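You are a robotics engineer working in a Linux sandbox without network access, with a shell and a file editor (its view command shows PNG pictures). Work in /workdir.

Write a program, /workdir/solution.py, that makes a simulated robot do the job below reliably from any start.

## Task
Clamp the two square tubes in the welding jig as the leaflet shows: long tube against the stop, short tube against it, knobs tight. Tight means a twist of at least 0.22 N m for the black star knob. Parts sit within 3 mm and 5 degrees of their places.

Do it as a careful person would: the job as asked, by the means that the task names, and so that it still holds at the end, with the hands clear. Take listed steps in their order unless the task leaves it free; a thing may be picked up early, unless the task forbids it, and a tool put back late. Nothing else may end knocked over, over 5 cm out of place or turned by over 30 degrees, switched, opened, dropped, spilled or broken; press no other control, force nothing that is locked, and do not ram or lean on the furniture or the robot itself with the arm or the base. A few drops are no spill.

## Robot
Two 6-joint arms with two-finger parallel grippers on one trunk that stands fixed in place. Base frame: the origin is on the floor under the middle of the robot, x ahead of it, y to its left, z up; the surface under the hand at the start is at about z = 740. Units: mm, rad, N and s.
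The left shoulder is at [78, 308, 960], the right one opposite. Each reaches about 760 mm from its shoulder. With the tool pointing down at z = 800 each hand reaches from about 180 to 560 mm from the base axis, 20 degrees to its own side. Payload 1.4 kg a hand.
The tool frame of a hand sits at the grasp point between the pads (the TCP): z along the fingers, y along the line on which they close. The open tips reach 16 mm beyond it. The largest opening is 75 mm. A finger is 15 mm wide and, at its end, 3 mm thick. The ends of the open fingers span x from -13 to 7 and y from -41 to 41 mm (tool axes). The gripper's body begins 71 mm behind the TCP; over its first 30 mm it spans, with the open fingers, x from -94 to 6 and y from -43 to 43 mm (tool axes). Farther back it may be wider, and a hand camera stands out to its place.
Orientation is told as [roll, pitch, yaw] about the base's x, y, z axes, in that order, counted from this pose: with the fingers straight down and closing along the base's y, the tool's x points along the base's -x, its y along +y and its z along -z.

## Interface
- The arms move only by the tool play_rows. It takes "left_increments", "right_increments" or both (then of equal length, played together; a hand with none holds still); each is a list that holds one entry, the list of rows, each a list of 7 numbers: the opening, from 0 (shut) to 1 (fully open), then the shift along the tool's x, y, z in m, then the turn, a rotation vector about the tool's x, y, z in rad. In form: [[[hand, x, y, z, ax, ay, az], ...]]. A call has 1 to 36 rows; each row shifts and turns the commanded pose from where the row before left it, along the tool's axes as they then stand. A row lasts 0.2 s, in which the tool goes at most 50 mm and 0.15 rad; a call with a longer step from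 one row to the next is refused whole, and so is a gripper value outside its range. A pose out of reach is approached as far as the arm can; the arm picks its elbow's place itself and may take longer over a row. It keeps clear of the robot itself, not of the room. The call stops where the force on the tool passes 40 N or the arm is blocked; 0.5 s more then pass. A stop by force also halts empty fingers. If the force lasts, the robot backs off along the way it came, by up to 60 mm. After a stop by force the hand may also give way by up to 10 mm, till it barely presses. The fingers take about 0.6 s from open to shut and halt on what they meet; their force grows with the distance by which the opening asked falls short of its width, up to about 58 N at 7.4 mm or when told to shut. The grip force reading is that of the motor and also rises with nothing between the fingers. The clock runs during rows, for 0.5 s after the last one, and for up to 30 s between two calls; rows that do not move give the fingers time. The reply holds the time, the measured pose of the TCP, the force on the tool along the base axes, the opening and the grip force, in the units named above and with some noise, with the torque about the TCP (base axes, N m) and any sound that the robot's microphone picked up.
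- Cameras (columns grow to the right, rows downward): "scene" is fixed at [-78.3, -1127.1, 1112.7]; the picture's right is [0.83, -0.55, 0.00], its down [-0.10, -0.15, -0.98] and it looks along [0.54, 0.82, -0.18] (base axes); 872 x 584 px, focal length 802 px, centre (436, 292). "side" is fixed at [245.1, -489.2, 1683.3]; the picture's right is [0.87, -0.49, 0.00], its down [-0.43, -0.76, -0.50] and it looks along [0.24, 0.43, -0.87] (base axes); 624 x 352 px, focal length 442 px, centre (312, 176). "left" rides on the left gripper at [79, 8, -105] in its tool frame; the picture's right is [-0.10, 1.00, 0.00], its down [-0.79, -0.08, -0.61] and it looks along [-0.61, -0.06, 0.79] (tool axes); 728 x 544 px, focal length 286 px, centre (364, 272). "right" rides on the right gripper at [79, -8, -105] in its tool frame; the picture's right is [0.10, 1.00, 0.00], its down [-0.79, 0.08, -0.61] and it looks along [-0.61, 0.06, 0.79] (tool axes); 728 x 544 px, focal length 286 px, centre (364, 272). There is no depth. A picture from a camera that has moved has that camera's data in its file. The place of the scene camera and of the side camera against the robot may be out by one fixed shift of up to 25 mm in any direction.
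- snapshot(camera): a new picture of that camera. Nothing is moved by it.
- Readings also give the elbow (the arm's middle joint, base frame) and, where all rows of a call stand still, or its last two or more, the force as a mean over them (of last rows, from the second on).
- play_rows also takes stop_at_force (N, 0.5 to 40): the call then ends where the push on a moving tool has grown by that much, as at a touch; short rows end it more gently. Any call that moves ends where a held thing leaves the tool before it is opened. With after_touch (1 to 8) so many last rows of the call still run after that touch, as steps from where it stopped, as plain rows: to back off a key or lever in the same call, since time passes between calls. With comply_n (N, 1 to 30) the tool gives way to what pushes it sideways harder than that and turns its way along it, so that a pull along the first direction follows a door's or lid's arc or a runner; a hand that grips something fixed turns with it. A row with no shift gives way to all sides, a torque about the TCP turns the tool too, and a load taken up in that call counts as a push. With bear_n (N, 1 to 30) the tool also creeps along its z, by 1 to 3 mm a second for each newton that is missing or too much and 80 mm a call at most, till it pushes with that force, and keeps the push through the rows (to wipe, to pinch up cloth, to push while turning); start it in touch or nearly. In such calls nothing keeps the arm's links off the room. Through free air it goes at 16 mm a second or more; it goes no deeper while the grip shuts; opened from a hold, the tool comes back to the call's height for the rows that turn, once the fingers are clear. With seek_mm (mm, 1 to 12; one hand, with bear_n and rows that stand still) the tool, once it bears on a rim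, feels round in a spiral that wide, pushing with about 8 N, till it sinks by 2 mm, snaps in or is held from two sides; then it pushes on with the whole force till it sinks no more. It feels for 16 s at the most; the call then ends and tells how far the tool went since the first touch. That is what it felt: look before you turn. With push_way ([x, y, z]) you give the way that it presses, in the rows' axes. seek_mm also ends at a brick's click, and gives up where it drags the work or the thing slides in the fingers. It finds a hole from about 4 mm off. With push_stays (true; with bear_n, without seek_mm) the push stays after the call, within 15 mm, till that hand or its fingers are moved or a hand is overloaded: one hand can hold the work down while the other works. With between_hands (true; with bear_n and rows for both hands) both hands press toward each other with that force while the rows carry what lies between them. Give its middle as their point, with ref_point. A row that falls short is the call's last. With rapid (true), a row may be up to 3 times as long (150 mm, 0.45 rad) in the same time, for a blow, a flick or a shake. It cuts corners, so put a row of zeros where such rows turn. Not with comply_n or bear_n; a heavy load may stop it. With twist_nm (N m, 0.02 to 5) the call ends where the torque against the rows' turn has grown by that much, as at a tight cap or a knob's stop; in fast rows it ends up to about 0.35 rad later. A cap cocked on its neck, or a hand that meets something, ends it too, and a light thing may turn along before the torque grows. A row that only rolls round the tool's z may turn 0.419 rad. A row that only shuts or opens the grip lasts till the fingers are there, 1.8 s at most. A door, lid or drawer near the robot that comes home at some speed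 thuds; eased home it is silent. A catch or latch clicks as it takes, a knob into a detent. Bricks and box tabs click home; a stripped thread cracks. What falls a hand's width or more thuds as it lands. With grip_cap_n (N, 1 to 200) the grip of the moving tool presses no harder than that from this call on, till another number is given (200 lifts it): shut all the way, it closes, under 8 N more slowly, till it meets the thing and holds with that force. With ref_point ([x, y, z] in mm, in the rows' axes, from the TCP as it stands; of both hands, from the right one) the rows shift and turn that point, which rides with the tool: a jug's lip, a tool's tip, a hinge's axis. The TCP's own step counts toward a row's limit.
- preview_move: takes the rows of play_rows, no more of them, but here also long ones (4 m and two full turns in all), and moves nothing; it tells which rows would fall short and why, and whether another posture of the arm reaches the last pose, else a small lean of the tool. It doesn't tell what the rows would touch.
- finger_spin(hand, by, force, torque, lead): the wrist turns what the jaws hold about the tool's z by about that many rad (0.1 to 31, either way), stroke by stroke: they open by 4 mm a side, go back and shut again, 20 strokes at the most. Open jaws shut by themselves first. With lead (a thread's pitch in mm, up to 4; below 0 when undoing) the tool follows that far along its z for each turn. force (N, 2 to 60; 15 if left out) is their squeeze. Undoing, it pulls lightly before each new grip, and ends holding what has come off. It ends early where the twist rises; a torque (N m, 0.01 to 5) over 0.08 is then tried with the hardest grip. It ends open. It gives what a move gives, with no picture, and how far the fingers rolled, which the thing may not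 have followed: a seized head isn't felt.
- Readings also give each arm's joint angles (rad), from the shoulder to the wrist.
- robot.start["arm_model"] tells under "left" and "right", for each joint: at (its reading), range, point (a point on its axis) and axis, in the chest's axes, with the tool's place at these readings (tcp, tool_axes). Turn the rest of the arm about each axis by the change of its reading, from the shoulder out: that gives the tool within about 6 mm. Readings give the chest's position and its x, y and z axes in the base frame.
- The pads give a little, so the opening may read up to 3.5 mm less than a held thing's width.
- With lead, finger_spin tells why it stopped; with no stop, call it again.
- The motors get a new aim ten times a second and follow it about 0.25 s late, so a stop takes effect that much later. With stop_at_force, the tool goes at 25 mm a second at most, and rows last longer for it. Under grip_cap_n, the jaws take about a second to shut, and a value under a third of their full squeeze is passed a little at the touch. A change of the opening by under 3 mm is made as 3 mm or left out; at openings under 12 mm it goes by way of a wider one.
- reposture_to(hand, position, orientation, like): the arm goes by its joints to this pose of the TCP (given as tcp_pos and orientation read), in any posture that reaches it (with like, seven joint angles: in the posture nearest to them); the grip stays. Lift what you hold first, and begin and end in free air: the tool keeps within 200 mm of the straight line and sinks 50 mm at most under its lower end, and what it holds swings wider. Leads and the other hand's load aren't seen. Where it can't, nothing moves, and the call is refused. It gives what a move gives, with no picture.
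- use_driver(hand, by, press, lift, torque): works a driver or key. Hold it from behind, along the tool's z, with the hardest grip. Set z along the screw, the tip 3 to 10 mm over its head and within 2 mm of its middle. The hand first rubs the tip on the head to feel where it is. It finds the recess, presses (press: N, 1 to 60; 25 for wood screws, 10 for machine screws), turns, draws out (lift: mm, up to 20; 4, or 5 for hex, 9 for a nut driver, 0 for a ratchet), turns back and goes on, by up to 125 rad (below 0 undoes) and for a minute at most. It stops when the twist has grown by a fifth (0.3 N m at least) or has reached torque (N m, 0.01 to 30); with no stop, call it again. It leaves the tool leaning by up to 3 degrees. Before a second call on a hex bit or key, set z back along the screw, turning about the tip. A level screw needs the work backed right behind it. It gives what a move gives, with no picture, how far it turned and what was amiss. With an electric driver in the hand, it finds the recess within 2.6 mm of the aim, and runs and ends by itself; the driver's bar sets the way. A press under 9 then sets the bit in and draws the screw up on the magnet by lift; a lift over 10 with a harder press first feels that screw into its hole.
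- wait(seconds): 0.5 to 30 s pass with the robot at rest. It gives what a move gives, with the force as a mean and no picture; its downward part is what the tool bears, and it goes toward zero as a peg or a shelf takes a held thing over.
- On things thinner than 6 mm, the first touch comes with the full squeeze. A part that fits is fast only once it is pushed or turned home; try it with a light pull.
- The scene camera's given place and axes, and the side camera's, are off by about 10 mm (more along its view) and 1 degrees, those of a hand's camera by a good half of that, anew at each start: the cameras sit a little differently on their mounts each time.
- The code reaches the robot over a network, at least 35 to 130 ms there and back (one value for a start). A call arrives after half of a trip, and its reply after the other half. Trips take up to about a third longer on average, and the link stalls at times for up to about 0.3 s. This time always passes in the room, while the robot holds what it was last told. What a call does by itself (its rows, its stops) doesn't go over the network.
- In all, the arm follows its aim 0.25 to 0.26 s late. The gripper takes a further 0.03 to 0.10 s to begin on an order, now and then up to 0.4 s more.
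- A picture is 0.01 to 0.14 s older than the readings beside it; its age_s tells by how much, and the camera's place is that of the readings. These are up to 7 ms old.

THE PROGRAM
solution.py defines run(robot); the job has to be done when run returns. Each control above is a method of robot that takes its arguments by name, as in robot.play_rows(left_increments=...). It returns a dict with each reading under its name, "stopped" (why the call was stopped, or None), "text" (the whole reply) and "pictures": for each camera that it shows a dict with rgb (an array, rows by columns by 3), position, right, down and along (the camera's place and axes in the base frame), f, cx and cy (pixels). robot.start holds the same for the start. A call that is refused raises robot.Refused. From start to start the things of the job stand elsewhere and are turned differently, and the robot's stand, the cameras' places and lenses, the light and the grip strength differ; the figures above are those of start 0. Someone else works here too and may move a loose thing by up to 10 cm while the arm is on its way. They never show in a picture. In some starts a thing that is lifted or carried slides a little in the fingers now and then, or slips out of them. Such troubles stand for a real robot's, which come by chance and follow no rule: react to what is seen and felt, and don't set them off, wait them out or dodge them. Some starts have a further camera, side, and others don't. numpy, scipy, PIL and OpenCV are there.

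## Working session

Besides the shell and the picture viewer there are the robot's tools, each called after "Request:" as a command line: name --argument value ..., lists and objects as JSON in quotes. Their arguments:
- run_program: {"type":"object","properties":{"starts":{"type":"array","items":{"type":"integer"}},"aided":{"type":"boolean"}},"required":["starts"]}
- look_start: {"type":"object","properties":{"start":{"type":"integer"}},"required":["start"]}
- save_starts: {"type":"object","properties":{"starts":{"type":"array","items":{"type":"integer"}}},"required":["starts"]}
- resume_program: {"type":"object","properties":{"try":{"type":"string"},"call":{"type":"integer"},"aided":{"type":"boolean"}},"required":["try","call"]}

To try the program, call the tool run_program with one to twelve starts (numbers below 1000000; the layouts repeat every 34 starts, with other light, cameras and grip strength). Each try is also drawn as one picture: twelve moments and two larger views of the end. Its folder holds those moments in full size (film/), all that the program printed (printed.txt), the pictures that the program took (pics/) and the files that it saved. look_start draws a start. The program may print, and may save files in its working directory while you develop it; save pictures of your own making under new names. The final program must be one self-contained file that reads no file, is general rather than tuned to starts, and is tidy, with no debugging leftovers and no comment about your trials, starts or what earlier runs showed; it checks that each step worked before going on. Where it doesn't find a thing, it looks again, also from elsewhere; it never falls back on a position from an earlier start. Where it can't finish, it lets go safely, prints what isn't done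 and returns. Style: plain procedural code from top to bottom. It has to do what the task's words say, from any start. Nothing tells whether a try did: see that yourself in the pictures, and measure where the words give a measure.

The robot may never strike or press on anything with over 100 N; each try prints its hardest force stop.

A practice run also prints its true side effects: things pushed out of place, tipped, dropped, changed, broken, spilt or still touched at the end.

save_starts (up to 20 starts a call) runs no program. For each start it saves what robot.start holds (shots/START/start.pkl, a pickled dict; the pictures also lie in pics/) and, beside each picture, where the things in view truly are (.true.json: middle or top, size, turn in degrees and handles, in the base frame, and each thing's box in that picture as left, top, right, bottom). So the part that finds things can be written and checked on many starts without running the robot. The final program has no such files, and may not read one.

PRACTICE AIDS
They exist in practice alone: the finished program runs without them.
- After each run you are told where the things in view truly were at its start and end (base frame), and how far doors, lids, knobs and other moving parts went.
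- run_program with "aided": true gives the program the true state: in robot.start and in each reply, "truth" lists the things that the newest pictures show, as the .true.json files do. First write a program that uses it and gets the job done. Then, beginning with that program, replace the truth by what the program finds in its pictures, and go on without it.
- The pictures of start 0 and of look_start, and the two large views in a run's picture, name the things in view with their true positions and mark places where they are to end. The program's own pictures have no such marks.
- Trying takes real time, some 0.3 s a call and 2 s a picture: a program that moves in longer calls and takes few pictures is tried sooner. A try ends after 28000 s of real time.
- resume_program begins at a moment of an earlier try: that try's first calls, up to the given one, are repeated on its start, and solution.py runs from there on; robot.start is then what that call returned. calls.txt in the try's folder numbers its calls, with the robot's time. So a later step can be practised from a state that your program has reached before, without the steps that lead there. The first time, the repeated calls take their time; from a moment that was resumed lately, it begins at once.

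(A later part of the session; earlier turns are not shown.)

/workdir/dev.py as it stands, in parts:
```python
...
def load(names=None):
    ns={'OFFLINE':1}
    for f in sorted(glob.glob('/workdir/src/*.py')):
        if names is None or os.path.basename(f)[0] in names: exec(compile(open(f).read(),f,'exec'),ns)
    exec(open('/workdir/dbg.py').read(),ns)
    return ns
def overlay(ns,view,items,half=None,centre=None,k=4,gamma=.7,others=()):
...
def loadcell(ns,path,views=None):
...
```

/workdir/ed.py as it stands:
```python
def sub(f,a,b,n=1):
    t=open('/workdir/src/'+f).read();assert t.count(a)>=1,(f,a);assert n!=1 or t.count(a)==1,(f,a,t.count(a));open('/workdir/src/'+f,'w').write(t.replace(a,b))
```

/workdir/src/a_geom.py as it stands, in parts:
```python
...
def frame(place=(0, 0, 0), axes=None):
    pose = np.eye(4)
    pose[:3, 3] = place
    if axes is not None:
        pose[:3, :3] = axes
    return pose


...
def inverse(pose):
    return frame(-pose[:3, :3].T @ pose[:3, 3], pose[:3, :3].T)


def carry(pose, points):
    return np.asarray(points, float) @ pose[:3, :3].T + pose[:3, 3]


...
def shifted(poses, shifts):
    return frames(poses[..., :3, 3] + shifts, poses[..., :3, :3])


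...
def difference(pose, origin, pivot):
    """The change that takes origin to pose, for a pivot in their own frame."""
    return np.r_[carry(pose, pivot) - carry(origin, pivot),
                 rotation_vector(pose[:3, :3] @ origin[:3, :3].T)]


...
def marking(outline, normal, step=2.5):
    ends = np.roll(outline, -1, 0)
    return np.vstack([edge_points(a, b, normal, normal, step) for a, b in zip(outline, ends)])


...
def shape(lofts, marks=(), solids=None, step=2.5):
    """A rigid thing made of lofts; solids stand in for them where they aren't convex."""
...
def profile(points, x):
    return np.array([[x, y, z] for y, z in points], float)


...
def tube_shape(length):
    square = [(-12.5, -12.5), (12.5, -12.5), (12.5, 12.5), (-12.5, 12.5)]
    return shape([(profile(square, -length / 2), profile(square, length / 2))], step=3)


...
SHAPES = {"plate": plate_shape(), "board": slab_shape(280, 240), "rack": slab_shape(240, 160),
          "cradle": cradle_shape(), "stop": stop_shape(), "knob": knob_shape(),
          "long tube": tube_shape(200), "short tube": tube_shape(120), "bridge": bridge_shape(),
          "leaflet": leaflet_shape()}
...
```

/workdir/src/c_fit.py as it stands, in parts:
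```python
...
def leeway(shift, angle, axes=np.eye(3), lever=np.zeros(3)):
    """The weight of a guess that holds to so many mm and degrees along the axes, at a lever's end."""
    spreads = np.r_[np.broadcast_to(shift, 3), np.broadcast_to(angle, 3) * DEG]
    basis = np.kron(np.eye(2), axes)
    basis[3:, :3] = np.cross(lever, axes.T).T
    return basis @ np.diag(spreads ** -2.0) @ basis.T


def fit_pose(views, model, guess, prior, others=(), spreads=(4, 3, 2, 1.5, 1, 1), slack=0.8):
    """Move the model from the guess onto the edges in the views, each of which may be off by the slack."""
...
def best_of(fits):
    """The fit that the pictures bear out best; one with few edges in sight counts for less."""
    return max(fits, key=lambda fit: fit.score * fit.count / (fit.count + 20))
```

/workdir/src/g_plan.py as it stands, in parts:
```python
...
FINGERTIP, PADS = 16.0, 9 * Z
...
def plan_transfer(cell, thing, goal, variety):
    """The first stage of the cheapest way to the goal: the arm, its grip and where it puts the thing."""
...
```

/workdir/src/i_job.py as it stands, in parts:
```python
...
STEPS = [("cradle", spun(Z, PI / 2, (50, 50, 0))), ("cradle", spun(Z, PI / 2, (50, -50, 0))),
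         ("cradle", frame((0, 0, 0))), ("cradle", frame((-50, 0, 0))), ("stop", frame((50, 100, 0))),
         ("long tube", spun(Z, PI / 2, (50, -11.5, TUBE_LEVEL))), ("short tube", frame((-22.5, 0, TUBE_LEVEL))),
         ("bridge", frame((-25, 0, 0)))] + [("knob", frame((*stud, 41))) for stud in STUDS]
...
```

View /workdir/o.png

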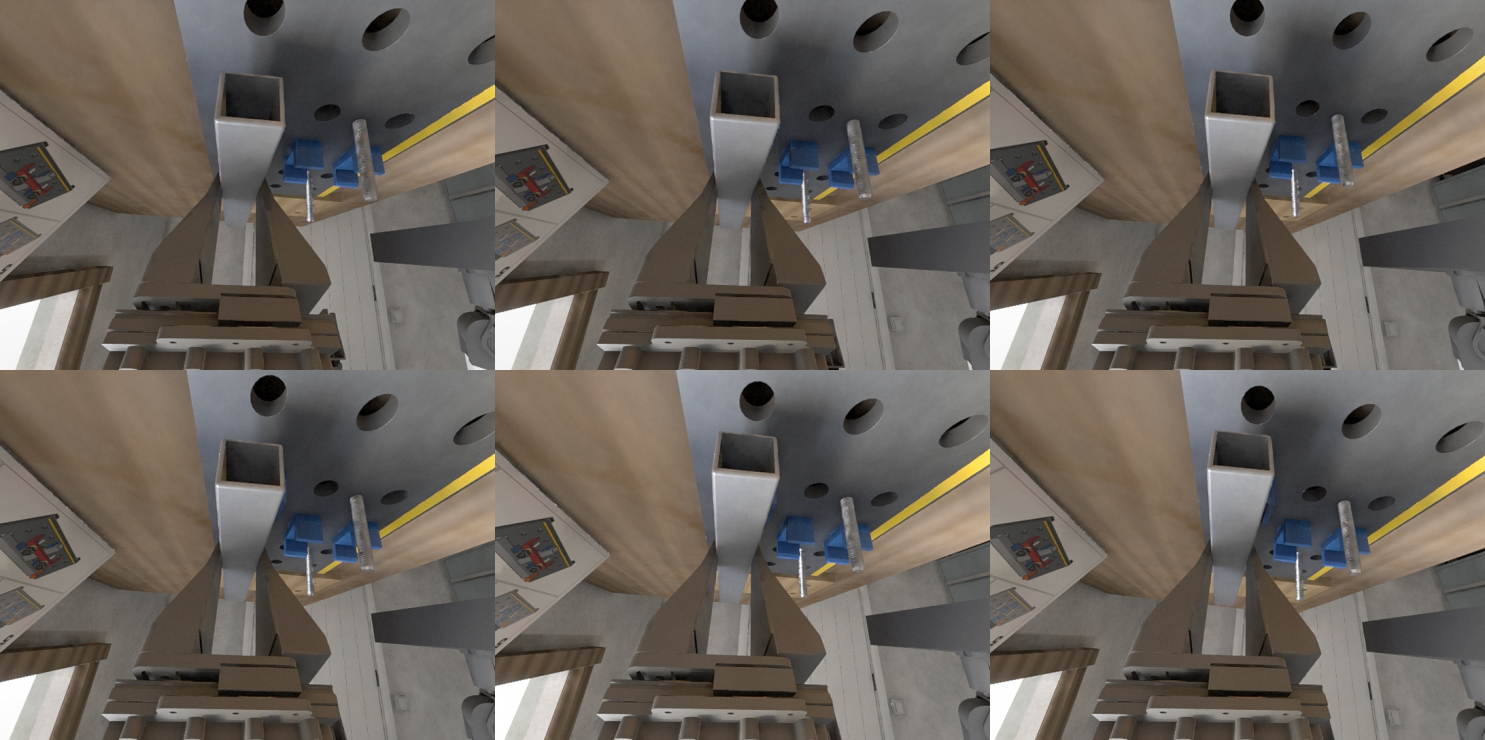

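```bash
cd /workdir && cat > t37.py <<'E'
from dev import *
ns=load();globals().update(ns)
ims=[]
for run,st,iv in (('026_start16',205,67),('026_start21',207,67),('026_start10',249,76)):
    c=loadcell(ns,f'runs/{run}/state{st}.pkl',True);T=[t for t in c.things if t.kind=='long tube'][0];c.working=c.arms[0]
    g=STEPS[5][1];p=plan_transfer(c,T,shifted(g,-7*g[:3,0]),0);v=c.views[iv];m=SHAPES['long tube'];print(run,p.cost,inverse(p.grip)[:3,3])
    guess=v.tool@p.grip;lever=carry(v.tool,PADS)-carry(guess,m.middle);prior=leeway((1.5,.4,1.5),(1,6,1.5),v.tool[:3,:3],lever);fs=[]
    for d in range(-24,25,4):
        f=fit_pose([v],m,guess@frame(d*X),prior,slack=0);fs.append(f);print('  ',d,round(f.score,2),f.count,difference(inverse(guess)@f.pose,np.eye(4),np.zeros(3))*[1,1,1,57,57,57])
    ims.append(overlay(ns,v,[(m,best_of(fs).pose)],k=2)[:800,480:1000])
cv2.imwrite('o.png',np.hstack(ims))
E
python3 t37.py
```

```text
026_start16 2.085141825287028 [-8.1   0.    7.51]
   -24 0.33 92 [-23.99  -0.14  -0.32   0.4   -0.02  -1.05]
   -20 0.35 95 [-19.99  -0.2   -1.1    0.24  -0.06  -0.67]
   -16 0.35 123 [-16.4    0.34  -1.65  -0.03   1.25   0.02]
   -12 0.35 125 [-12.48   0.36  -1.67  -0.17   1.23   0.05]
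   -8 0.35 129 [-8.59  0.42 -1.72 -0.21  1.15  0.  ]
   -4 0.34 141 [-3.89  0.38 -1.98 -0.1   0.99  0.11]
   0 0.34 138 [ 0.24  0.37 -2.09 -0.23  1.02  0.05]
   4 0.35 139 [ 4.74  0.31 -1.68  0.01  1.36  0.11]
   8 0.35 139 [ 9.06  0.45 -2.31 -0.14  0.94  0.03]
   12 0.55 140 [14.52  0.67 -2.41 -0.61  0.75 -0.21]
   16 0.42 139 [18.54  0.52 -2.17 -0.31  0.94  0.03]
   20 0.43 139 [21.24  0.4  -1.83 -0.04  1.14  0.15]
   24 0.44 139 [24.39  0.27 -2.11 -0.03  0.84  0.34]
026_start21 2.854771229136417 [ 6.47  0.   -8.6 ]
   -24 0.0 0 [-24.  -0.   0.   0.   0.   0.]
   -20 0.0 0 [-20.  -0.   0.   0.   0.   0.]
   -16 0.0 0 [-16.  -0.   0.   0.   0.   0.]
   -12 0.0 0 [-12.   0.   0.   0.   0.   0.]
   -8 0.0 0 [-8. -0.  0.  0.  0.  0.]
   -4 0.0 0 [-4.  0.  0.  0.  0.  0.]
   0 0.0 0 [0. 0. 0. 0. 0. 0.]
   4 0.3 32 [ 4.31 -0.06 -0.02 -0.21 -0.03  0.17]
   8 0.37 32 [ 8.19 -0.    0.03 -0.08  0.03  0.02]
   12 0.49 32 [11.84  0.03  0.06 -0.11 -0.08 -0.11]
   16 0.41 32 [16.34  0.09 -0.05 -0.24  0.08 -0.28]
   20 0.4 32 [20.06 -0.04  0.08 -0.05 -0.    0.13]
   24 0.4 32 [22.6  -0.03 -0.14 -0.18 -0.33  0.1 ]
026_start10 3.1213132528583882 [10.51  0.   -5.66]
   -24 0.0 0 [-24.   0.   0.   0.   0.   0.]
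   -20 0.0 0 [-20.   0.   0.   0.   0.   0.]
   -16 0.0 0 [-16.   0.  -0.   0.   0.   0.]
   -12 0.0 0 [-12.   0.   0.   0.   0.   0.]
   -8 0.0 0 [-8.  0.  0.  0.  0.  0.]
   -4 0.0 0 [-4.  0. -0.  0.  0.  0.]
   0 0.24 32 [ 0.1  -0.    0.04 -0.07 -0.08  0.05]
   4 0.81 32 [ 4.39 -0.02 -0.19 -0.55  0.53 -0.04]
   8 0.54 32 [ 7.62  0.09 -0.05 -0.72  0.02 -0.27]
   12 0.28 32 [11.88 -0.04 -0.1  -0.53 -0.15  0.08]
   16 0.6 32 [17.36 -0.18  0.04 -0.64  0.24  0.48]
   20 0.6 32 [20.28 -0.14 -0.01 -0.63 -0.02  0.38]
   24 0.61 32 [24.27 -0.1  -0.14 -0.7  -0.36  0.24]
```

View /workdir/o.png

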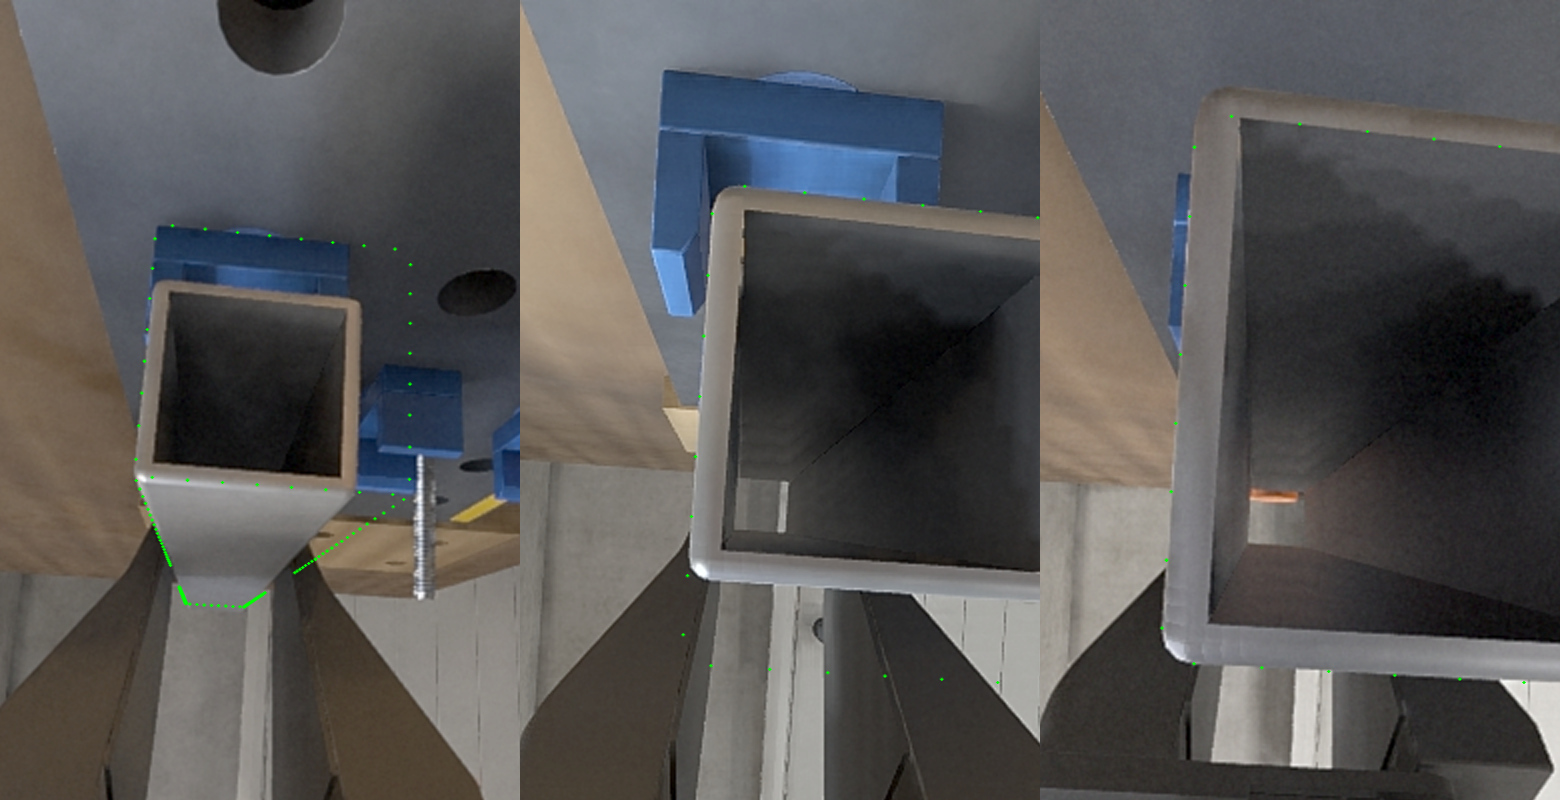

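```bash
cd /workdir && python3 - <<'E'
from ed import sub
sub('a_geom.py','''    square = [(-12.5, -12.5), (12.5, -12.5), (12.5, 12.5), (-12.5, 12.5)]
    return shape([(profile(square, -length / 2), profile(square, length / 2))], step=3)
''','''    square = np.array([(-1, -1), (1, -1), (1, 1), (-1, 1)])
    bores = [marking(profile(10.9 * square, end * length / 2), end * X, 1.5) for end in (-1, 1)]
    return shape([(profile(12.5 * square, -length / 2), profile(12.5 * square, length / 2))], bores, step=3)
''')
E
cat > t37.py <<'E'
from dev import *
ns=load();globals().update(ns)
ims=[]
for run,st,iv in (('026_start16',205,67),('026_start21',207,67),('026_start10',249,76)):
    c=loadcell(ns,f'runs/{run}/state{st}.pkl',True);T=[t for t in c.things if t.kind=='long tube'][0];c.working=c.arms[0]
    g=STEPS[5][1];p=plan_transfer(c,T,shifted(g,-7*g[:3,0]),0);v=c.views[iv];m=SHAPES['long tube'];print(run,p.cost,inverse(p.grip)[:3,3])
    guess=v.tool@p.grip;lever=carry(v.tool,PADS)-carry(guess,m.middle);prior=leeway((3,.4,3),(1,6,1.5),v.tool[:3,:3],lever);fs=[]
    for d in range(-8,49,8):
        t=time.time();f=fit_pose([v],m,guess@frame(d*X),prior,spreads=(12,8,6,4,3,2,1.5,1,1),slack=0);fs.append(f);print('  ',d,round(f.score,2),f.count,difference(inverse(guess)@f.pose,np.eye(4),np.zeros(3))*[1,1,1,57,57,57],round(time.time()-t,3))
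    ims.append(overlay(ns,v,[(m,best_of(fs).pose)],k=2)[:800,480:1000])
cv2.imwrite('o.png',np.hstack(ims))
E
python3 t37.py
```

```text
026_start16 2.085141825287028 [-8.1   0.    7.51]
   -8 0.33 177 [-5.68 -0.01 -0.8   0.21 -0.24 -1.4 ] 0.014
   0 0.33 192 [ 3.61  0.   -2.05 -0.22 -0.33 -0.58] 0.014
   8 0.4 194 [12.88  0.1  -1.54  0.    0.07 -0.69] 0.014
   16 0.62 197 [23.    0.39 -3.16 -0.11 -0.14  0.21] 0.014
   24 0.78 200 [28.15  0.26 -3.63  0.06 -0.74  0.41] 0.014
   32 0.42 197 [27.86 -0.06  1.18 -0.02 -2.51  0.19] 0.014
   40 0.26 192 [32.96  0.04  6.29  0.5  -3.02 -0.33] 0.014
   48 0.24 194 [38.61  0.1   7.21  0.14 -4.06  0.01] 0.014
026_start21 2.854771229136417 [ 6.47  0.   -8.6 ]
   -8 0.0 0 [-8. -0.  0.  0.  0.  0.] 0.0
   0 0.0 0 [0. 0. 0. 0. 0. 0.] 0.0
   8 0.38 92 [ 8.15  0.    1.15 -0.1  -1.07 -0.04] 0.009
   16 0.54 92 [16.6   0.02  0.86  0.06  0.85 -0.14] 0.009
   24 0.4 92 [22.72 -0.03  1.28 -0.46  0.29  0.18] 0.009
   32 0.39 92 [32.77  0.11  0.   -0.41  0.42 -0.29] 0.009
   40 0.41 92 [38.46  0.11  0.17 -0.03 -0.02 -0.36] 0.009
   48 0.42 92 [46.63  0.14 -0.18 -0.1  -0.3  -0.45] 0.009
026_start10 3.1213132528583882 [10.51  0.   -5.66]
   -8 0.0 0 [-8.  0.  0.  0.  0.  0.] 0.0
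   0 0.54 92 [ 1.26 -0.07  2.61 -0.67 -1.56  0.28] 0.009
   8 0.47 92 [ 8.38 -0.02 -0.41 -0.83  0.46  0.03] 0.009
   16 0.46 92 [15.07  0.07 -0.27 -0.81 -0.29 -0.2 ] 0.009
   24 0.44 92 [21.28  0.15 -0.17 -0.74 -0.97 -0.4 ] 0.009
   32 0.45 92 [27.51  0.22 -0.68 -0.75 -1.31 -0.61] 0.009
   40 0.32 92 [39.7   0.39  0.36 -0.63  0.76 -1.05] 0.009
   48 0.35 92 [51.38  0.26  0.63 -0.31  1.66 -0.7 ] 0.009
```

View /workdir/o.png

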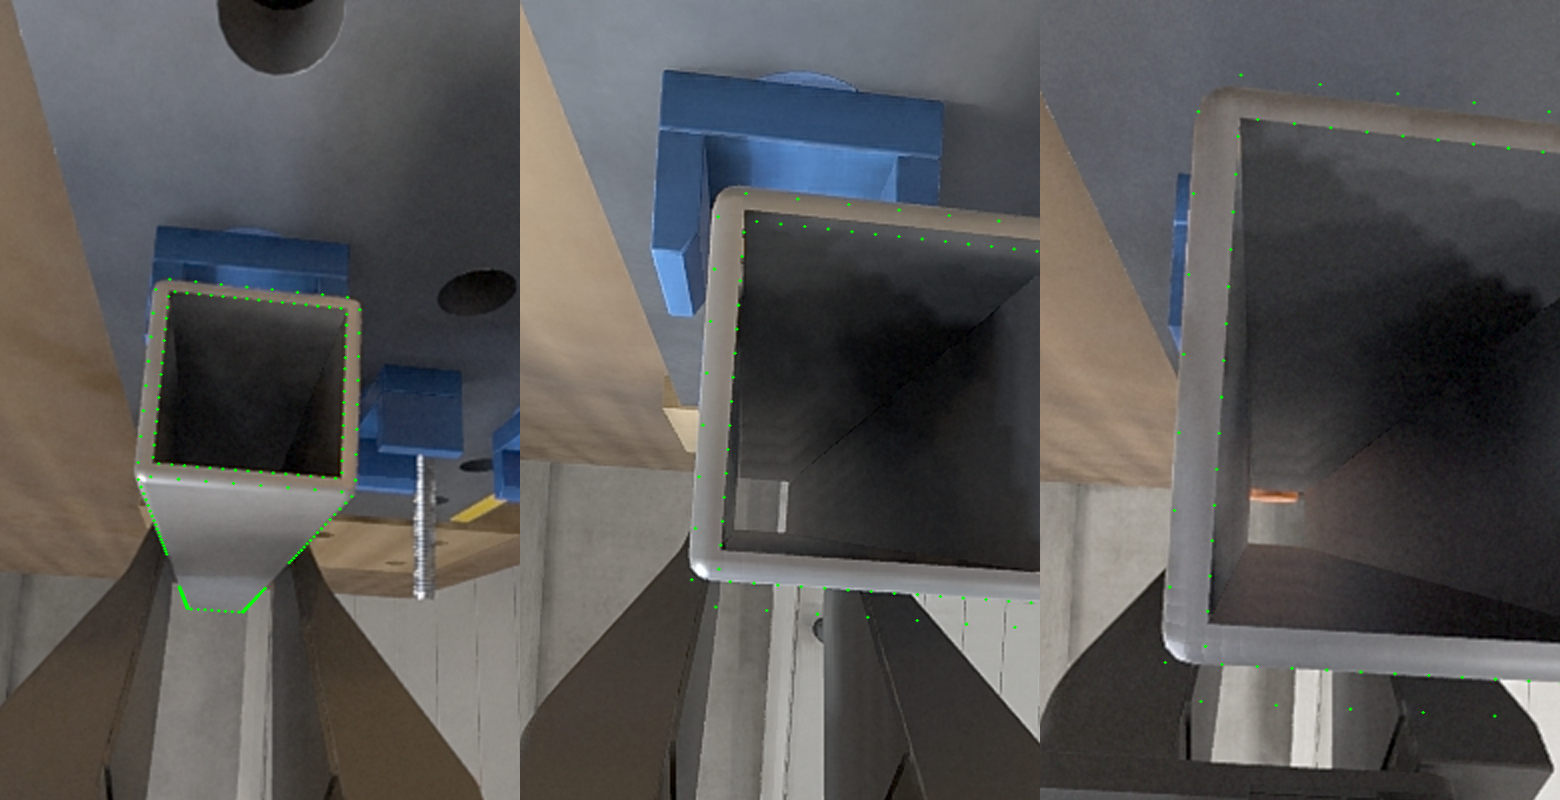

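```bash
cd /workdir && wc -l src/*.py && cat src/g_plan.py
```

```text
  307 src/a_geom.py
  139 src/b_arm.py
  146 src/c_fit.py
   87 src/d_calib.py
  297 src/e_move.py
  296 src/f_find.py
  183 src/g_plan.py
  330 src/h_act.py
  140 src/i_job.py
 1925 total
# ---------------------------------------------------------------- choosing grips

# Where a kind can be pinched: the point between the pads, the axis they close along, the width
# there, and the drawback of that grip.
PINCHES = {"cradle": [((0, 0, 15), Y, 38, 0), ((0, 16, 15), X, 22, 0.8)],
           "stop": [((0, 0, 23), X, 23, 0), ((0, 0, 13), X, 23, 0.1), ((0, 0, 30), X, 23, 0.6)],
           "knob": [((0, 0, 21), Y, 31.5, 0), ((0, 0, 21), X, 35.4, 0.4)],
           "long tube": [((x, 0, 0), Y, 25, (x / 50) ** 2) for x in (0, 20, 40, 60, 85)],
           "short tube": [((x, 0, 0), Y, 25, (x / 50) ** 2) for x in (0, 3, 20, 45)],
           "bridge": [((0, y, 37), X, 22, y / 50) for y in (0, 24)] + [((0, 68.25, 8), Y, 7.5, 8)]}
# How far the fingertips may reach past that point, with the drawback.
DEPTHS = {"cradle": [(10, 0), (6, 0.3), (3, 0.8)], "stop": [(10, 0), (6, 0.3), (3, 0.8)],
          "knob": [(9, 0), (5, 0.3), (2, 0.8)], "bridge": [(9, 0), (2, 0.2)],
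          "long tube": [(5, 0), (0, 0.3), (-4, 0.8)], "short tube": [(5, 0), (0, 0.3), (-4, 0.8)]}
STATION_RESTS = {"cradle": [(Y, 90), (X, 52)], "stop": [(X, 90)], "knob": [(X, 0), (X, 90), (X, 0), (X, 68)],
                 "bridge": [(X, 0), (X, 0), (Y, 90)]}
FINGERTIP, PADS = 16.0, 9 * Z
FINGER_ROOM = 6.0
REGRIP_COST = 3.0
TUBE_GAP = 7.0


@functools.lru_cache
def grips_of(kind):
    """All grips of a kind: the tool's pose in the thing's frame, the pinched point, the width and the drawback."""
    grips = []
    pinches = PINCHES[kind] + [(point, -axis, *rest) for point, axis, *rest in PINCHES[kind] if any(point[:2])]
    for (point, axis, width, drawback), (depth, shallow) in itertools.product(pinches, DEPTHS[kind]):
        upright = np.c_[np.cross(axis, -Z), axis, -Z]
        for axes in upright @ spins(1, np.arange(0, 360, 6 if kind in TUBES else 4) * DEG):
            tool = frame(point + axes @ [1, 0, depth - FINGERTIP], axes)
            hand = carry(tool, hand_points(width + 2 * FINGER_ROOM))
            if not any(((hand @ body.planes[:, :3].T + body.planes[:, 3]).max(1) < 3).any() for body in SHAPES[kind].solids):
                grips.append((tool, (FINGERTIP - depth) * Z, width, drawback + shallow))
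    return Record(**dict(zip(("tools", "pinches", "widths", "drawbacks"), map(np.array, zip(*grips)))))


def likenesses(kind, lean=0):
    """Turns that leave a thing looking the same, or a tube nearly so, with their drawbacks."""
    if kind not in TUBES:
        return [(spun(Z, angle * DEG), 0) for angle in range(0, 360, {"stop": 15, "knob": 60}.get(kind, 180))]
    leans = [degrees for degrees in (0, 3, -3, 6, -6, 9, -9) if abs(degrees) <= lean]
    return [(spun(X, (quarter + degrees) * DEG) @ spun(Z, half), abs(degrees) / 5)
            for quarter in (0, 90, 180, 270) for degrees in leans for half in (0, PI)]


def sunk(heights, kind, poses):
    """How far a thing has to rise from each pose to be free."""
    return np.maximum(-clearance(heights, poses, SHAPES[kind].edges[::2, :3]), 0)


def posture_costs(arm, heights, tools, rises, width):
    """How awkward each pose of the tool is; infinite where it can't be taken, or not risen from."""
    joints, reachable = solve(arm, tools)
    gaps = np.zeros(len(tools))
    points = np.vstack([hand_points(width + 2 * FINGER_ROOM), hand_points(width)])
    gaps[reachable] = clearance(heights, tools[reachable], points)
    good = gaps > 0.8
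    risen, reachable = solve(arm, shifted(tools[good], np.outer(rises[good], Z)))
    tools, joints = tools[good], np.stack([joints[good], risen])
    gaps = np.min([gaps[good], *[body_gap(arm.hand, stage) / 4 for stage in joints]], axis=0)
    costs = np.full(len(good), np.inf)
    costs[good] = (2 * (1 + tools[:, 2, 2]) + 4 * tools[:, 2, 1] ** 2
                   + 2 * np.exp(-spare_travel(joints).min(0) / 0.15).sum(1)
                   + np.where(reachable & (gaps > 0.8), 3 / np.maximum(gaps, 0.8) ** 1.5, np.inf))
    return costs


def grip_costs(arm, heights, kind, poses, grips, alikes):
    """For each pose of a thing and each grip: the cost, and the pose of the tool."""
    rises = sunk(heights, kind, poses) + 5
    costs = np.full((len(poses), len(grips.tools)), np.inf)
    tools = np.zeros(costs.shape + (4, 4), np.float32)
    for likeness, drawback in alikes:
        alike = poses @ likeness
        ups = np.einsum("pi,gij->pgj", alike[:, 2, :3], grips.tools[:, :3, :3])
        handy = (ups[..., 2] < -0.3) & (np.abs(ups[..., 1]) < 0.66)
        for width in np.unique(grips.widths):
            rows, columns = np.nonzero(handy & (grips.widths == width))
            if len(rows):
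                tried = alike[rows] @ grips.tools[columns]
                new = posture_costs(arm, heights, tried, rises[rows], width) + drawback + grips.drawbacks[columns] / 2
                better = new < costs[rows, columns]
                rows, columns = rows[better], columns[better]
                costs[rows, columns], tools[rows, columns] = new[better], tried[better]
    return costs, tools


def goal_costs(arm, heights, kind, goal, grips):
    """For each grip the cost and the tool's pose at the goal, where a knob may point any way."""
    costs, tools = grip_costs(arm, heights, kind, goal[None], grips, likenesses("stop" if kind == "knob" else kind, 9))
    return costs[0], tools[0].astype(float)


def pick_costs(arm, heights, thing, grips):
    """For each grip the cost and the tool's pose. Far off, the tool may lean and right the thing as it shuts."""
    costs, tools = grip_costs(arm, heights, thing.kind, thing.pose[None], grips, likenesses(thing.kind))
    for degrees in np.outer([8, 16, 22, 27, 30, 33, 36, 39], [1, -1]).ravel() if costs.min() > 3 else ():
        axes = turn(X, degrees * DEG)
        leans = frames(grips.pinches - (grips.pinches + abs(degrees) / 10 * Z) @ axes.T, axes)
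        leaned = Record(tools=grips.tools @ leans, widths=grips.widths + abs(degrees) // 4, drawbacks=2 * grips.drawbacks)
        new, tried = grip_costs(arm, heights, thing.kind, thing.pose[None], leaned, likenesses(thing.kind))
        better = new + abs(degrees) / 4 < costs
        costs[better], tools[better] = new[better] + abs(degrees) / 4, tried[better]
    return costs[0], tools[0].astype(float)


def way_stations(cell, thing, count=200):
    """Poses in which a thing can be set down for another grip, with their drawbacks."""
    kind, draw = thing.kind, cell.random.uniform
    heights = height_map(cell, 12, [thing])
    floor = cv2.erode(heights, np.ones((21, 21)))
    rests = [turn(axis, degrees * DEG) for axis, degrees in STATION_RESTS.get(kind, [(X, 0)])]
    stations = []
    if kind in PINNED:
        holes = [hole for hole in HOLES if heights[tuple(map_cells(hole))] < 1]
        stations = [(spun(Z, angle, hole), 0) for hole in holes for angle in np.arange(0, PI, PI / 6 if kind == "cradle" else PI)]
    for attempt in range(30 * count):
        rest, place = rests[attempt % len(rests)], np.array([draw(-170, 170), draw(-420, 420)])
        pose = set_on(kind, turn(Z, draw(-PI, PI)) @ rest, place, heights[tuple(map_cells(place))])
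        under = tuple(map_cells(carry(pose, SHAPES[kind].edges[::4, :3])).T)
        if heights[under].max() - floor[under].min() < 1.5 and heights[under].max() < -4:
            stations.append((pose, float(kind in PINNED or slope(pose) > 0.3) + size(place) / 600))
            if len(stations) >= count:
                break
    return tuple(map(np.array, zip(*stations)))


def plan_transfer(cell, thing, goal, variety):
    """The first stage of the cheapest way to the goal: the arm, its grip and where it puts the thing."""
    kind, grips, heights = thing.kind, grips_of(thing.kind), height_map(cell, 4, [thing])
    picks, tools = map(np.array, zip(*[pick_costs(arm, heights, thing, grips) for arm in cell.arms]))
    picks += [[0.3 * (arm is not cell.working)] for arm in cell.arms] + variety * cell.random.random(picks.shape)
    direct, arrivals = map(np.array, zip(*[goal_costs(arm, heights, kind, goal, grips) for arm in cell.arms]))
    onward = direct
    if np.isfinite(picks.min() + direct.min()) and (picks + direct).min() > picks.min() + direct.min() + REGRIP_COST:
        stations, drawbacks = way_stations(cell, thing)
        halts, stays = map(np.array, zip(*[grip_costs(arm, heights, kind, stations, grips, likenesses(kind)) for arm in cell.arms]))
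        for _ in range(4):
            remaining = (halts + onward[:, None]).min((0, 2)) + drawbacks + REGRIP_COST
            onward = np.minimum(direct, (halts + remaining[:, None]).min(1))
    totals = picks + onward
    hand, grip = np.unravel_index(totals.argmin(), totals.shape)
    plan = Record(thing=thing, arm=cell.arms[hand], cost=totals[hand, grip], direct=direct[hand, grip] <= onward[hand, grip],
                  tool=tools[hand, grip], grip=inverse(grips.tools[grip]), width=grips.widths[grip])
    arrival = arrivals[hand, grip] if plan.direct else stays[hand, (halts[hand, :, grip] + remaining).argmin(), grip]
    plan.target = arrival @ plan.grip
    return plan


def plan_shove(cell, tube, goal):
    """The arm, and its poses before and at the touch, to push a tube home with the shut fingers."""
    way, end = goal[:3, 0], carry(goal, SHAPES[tube.kind].corners[:, 0].min() * X)
    yaws, pitches, rolls = np.meshgrid(np.arange(0, 360, 10), np.arange(-60, 41, 10), np.arange(-20, 21, 10))
    axes = spins(2, yaws.ravel() * DEG) @ spins(1, pitches.ravel() * DEG) @ spins(0, rolls.ravel() * DEG) @ TOOL_DOWN
    axes = axes[np.abs(axes[:, :, 2] @ way + 0.1) < 0.2]
    fingers = carry_all(frames(-FINGERTIP * axes[:, :, 2], axes), hand_points(0))
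    lead = np.where(fingers[..., 2] < 13, fingers @ way, 0).max(1)
    touches = frames(end - FINGERTIP * axes[:, :, 2] - np.outer(lead, way), axes)
    starts, rises = shifted(touches, -(TUBE_GAP + 12) * way), np.full(len(axes), 30)
    heights = height_map(cell, 4, [tube])
    costs = np.array([lead / 5 + sum(posture_costs(arm, heights, tools, rises, 0) for tools in (starts, touches))
                      + 2 * (arm is not cell.working) for arm in cell.arms])
    hand, best = np.unravel_index(costs.argmin(), costs.shape)
    return Record(arm=cell.arms[hand], cost=costs[hand, best], start=starts[best], touch=touches[best])


def plan_strokes(cell, knob, goal):
    """The arm, the grip and the range of angles for long and easy strokes that screw a knob down."""
    grips, heights = grips_of("knob"), height_map(cell, 4, [knob])
    turned = goal @ frames(np.zeros(3), spins(2, -np.arange(36) * 10 * DEG))
    plans = []
    for arm in cell.arms:
        costs = grip_costs(arm, heights, "knob", turned, grips, [(np.eye(4), 0)])[0]
        sums = np.cumsum([np.roll(costs, -steps, 0) for steps in range(19)], axis=0)
        for steps in (18, 12, 6, 4):
            totals = sums[steps] / (steps + 1) + 12 / steps + 0.3 * (arm is not cell.working)
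            start, grip = np.unravel_index(totals.argmin(), totals.shape)
            plans.append(Record(cost=totals[start, grip], arm=arm, tool=grips.tools[grip],
                                start=10.0 * start, end=10.0 * (start + steps)))
    return min(plans, key=lambda plan: plan.cost)
```

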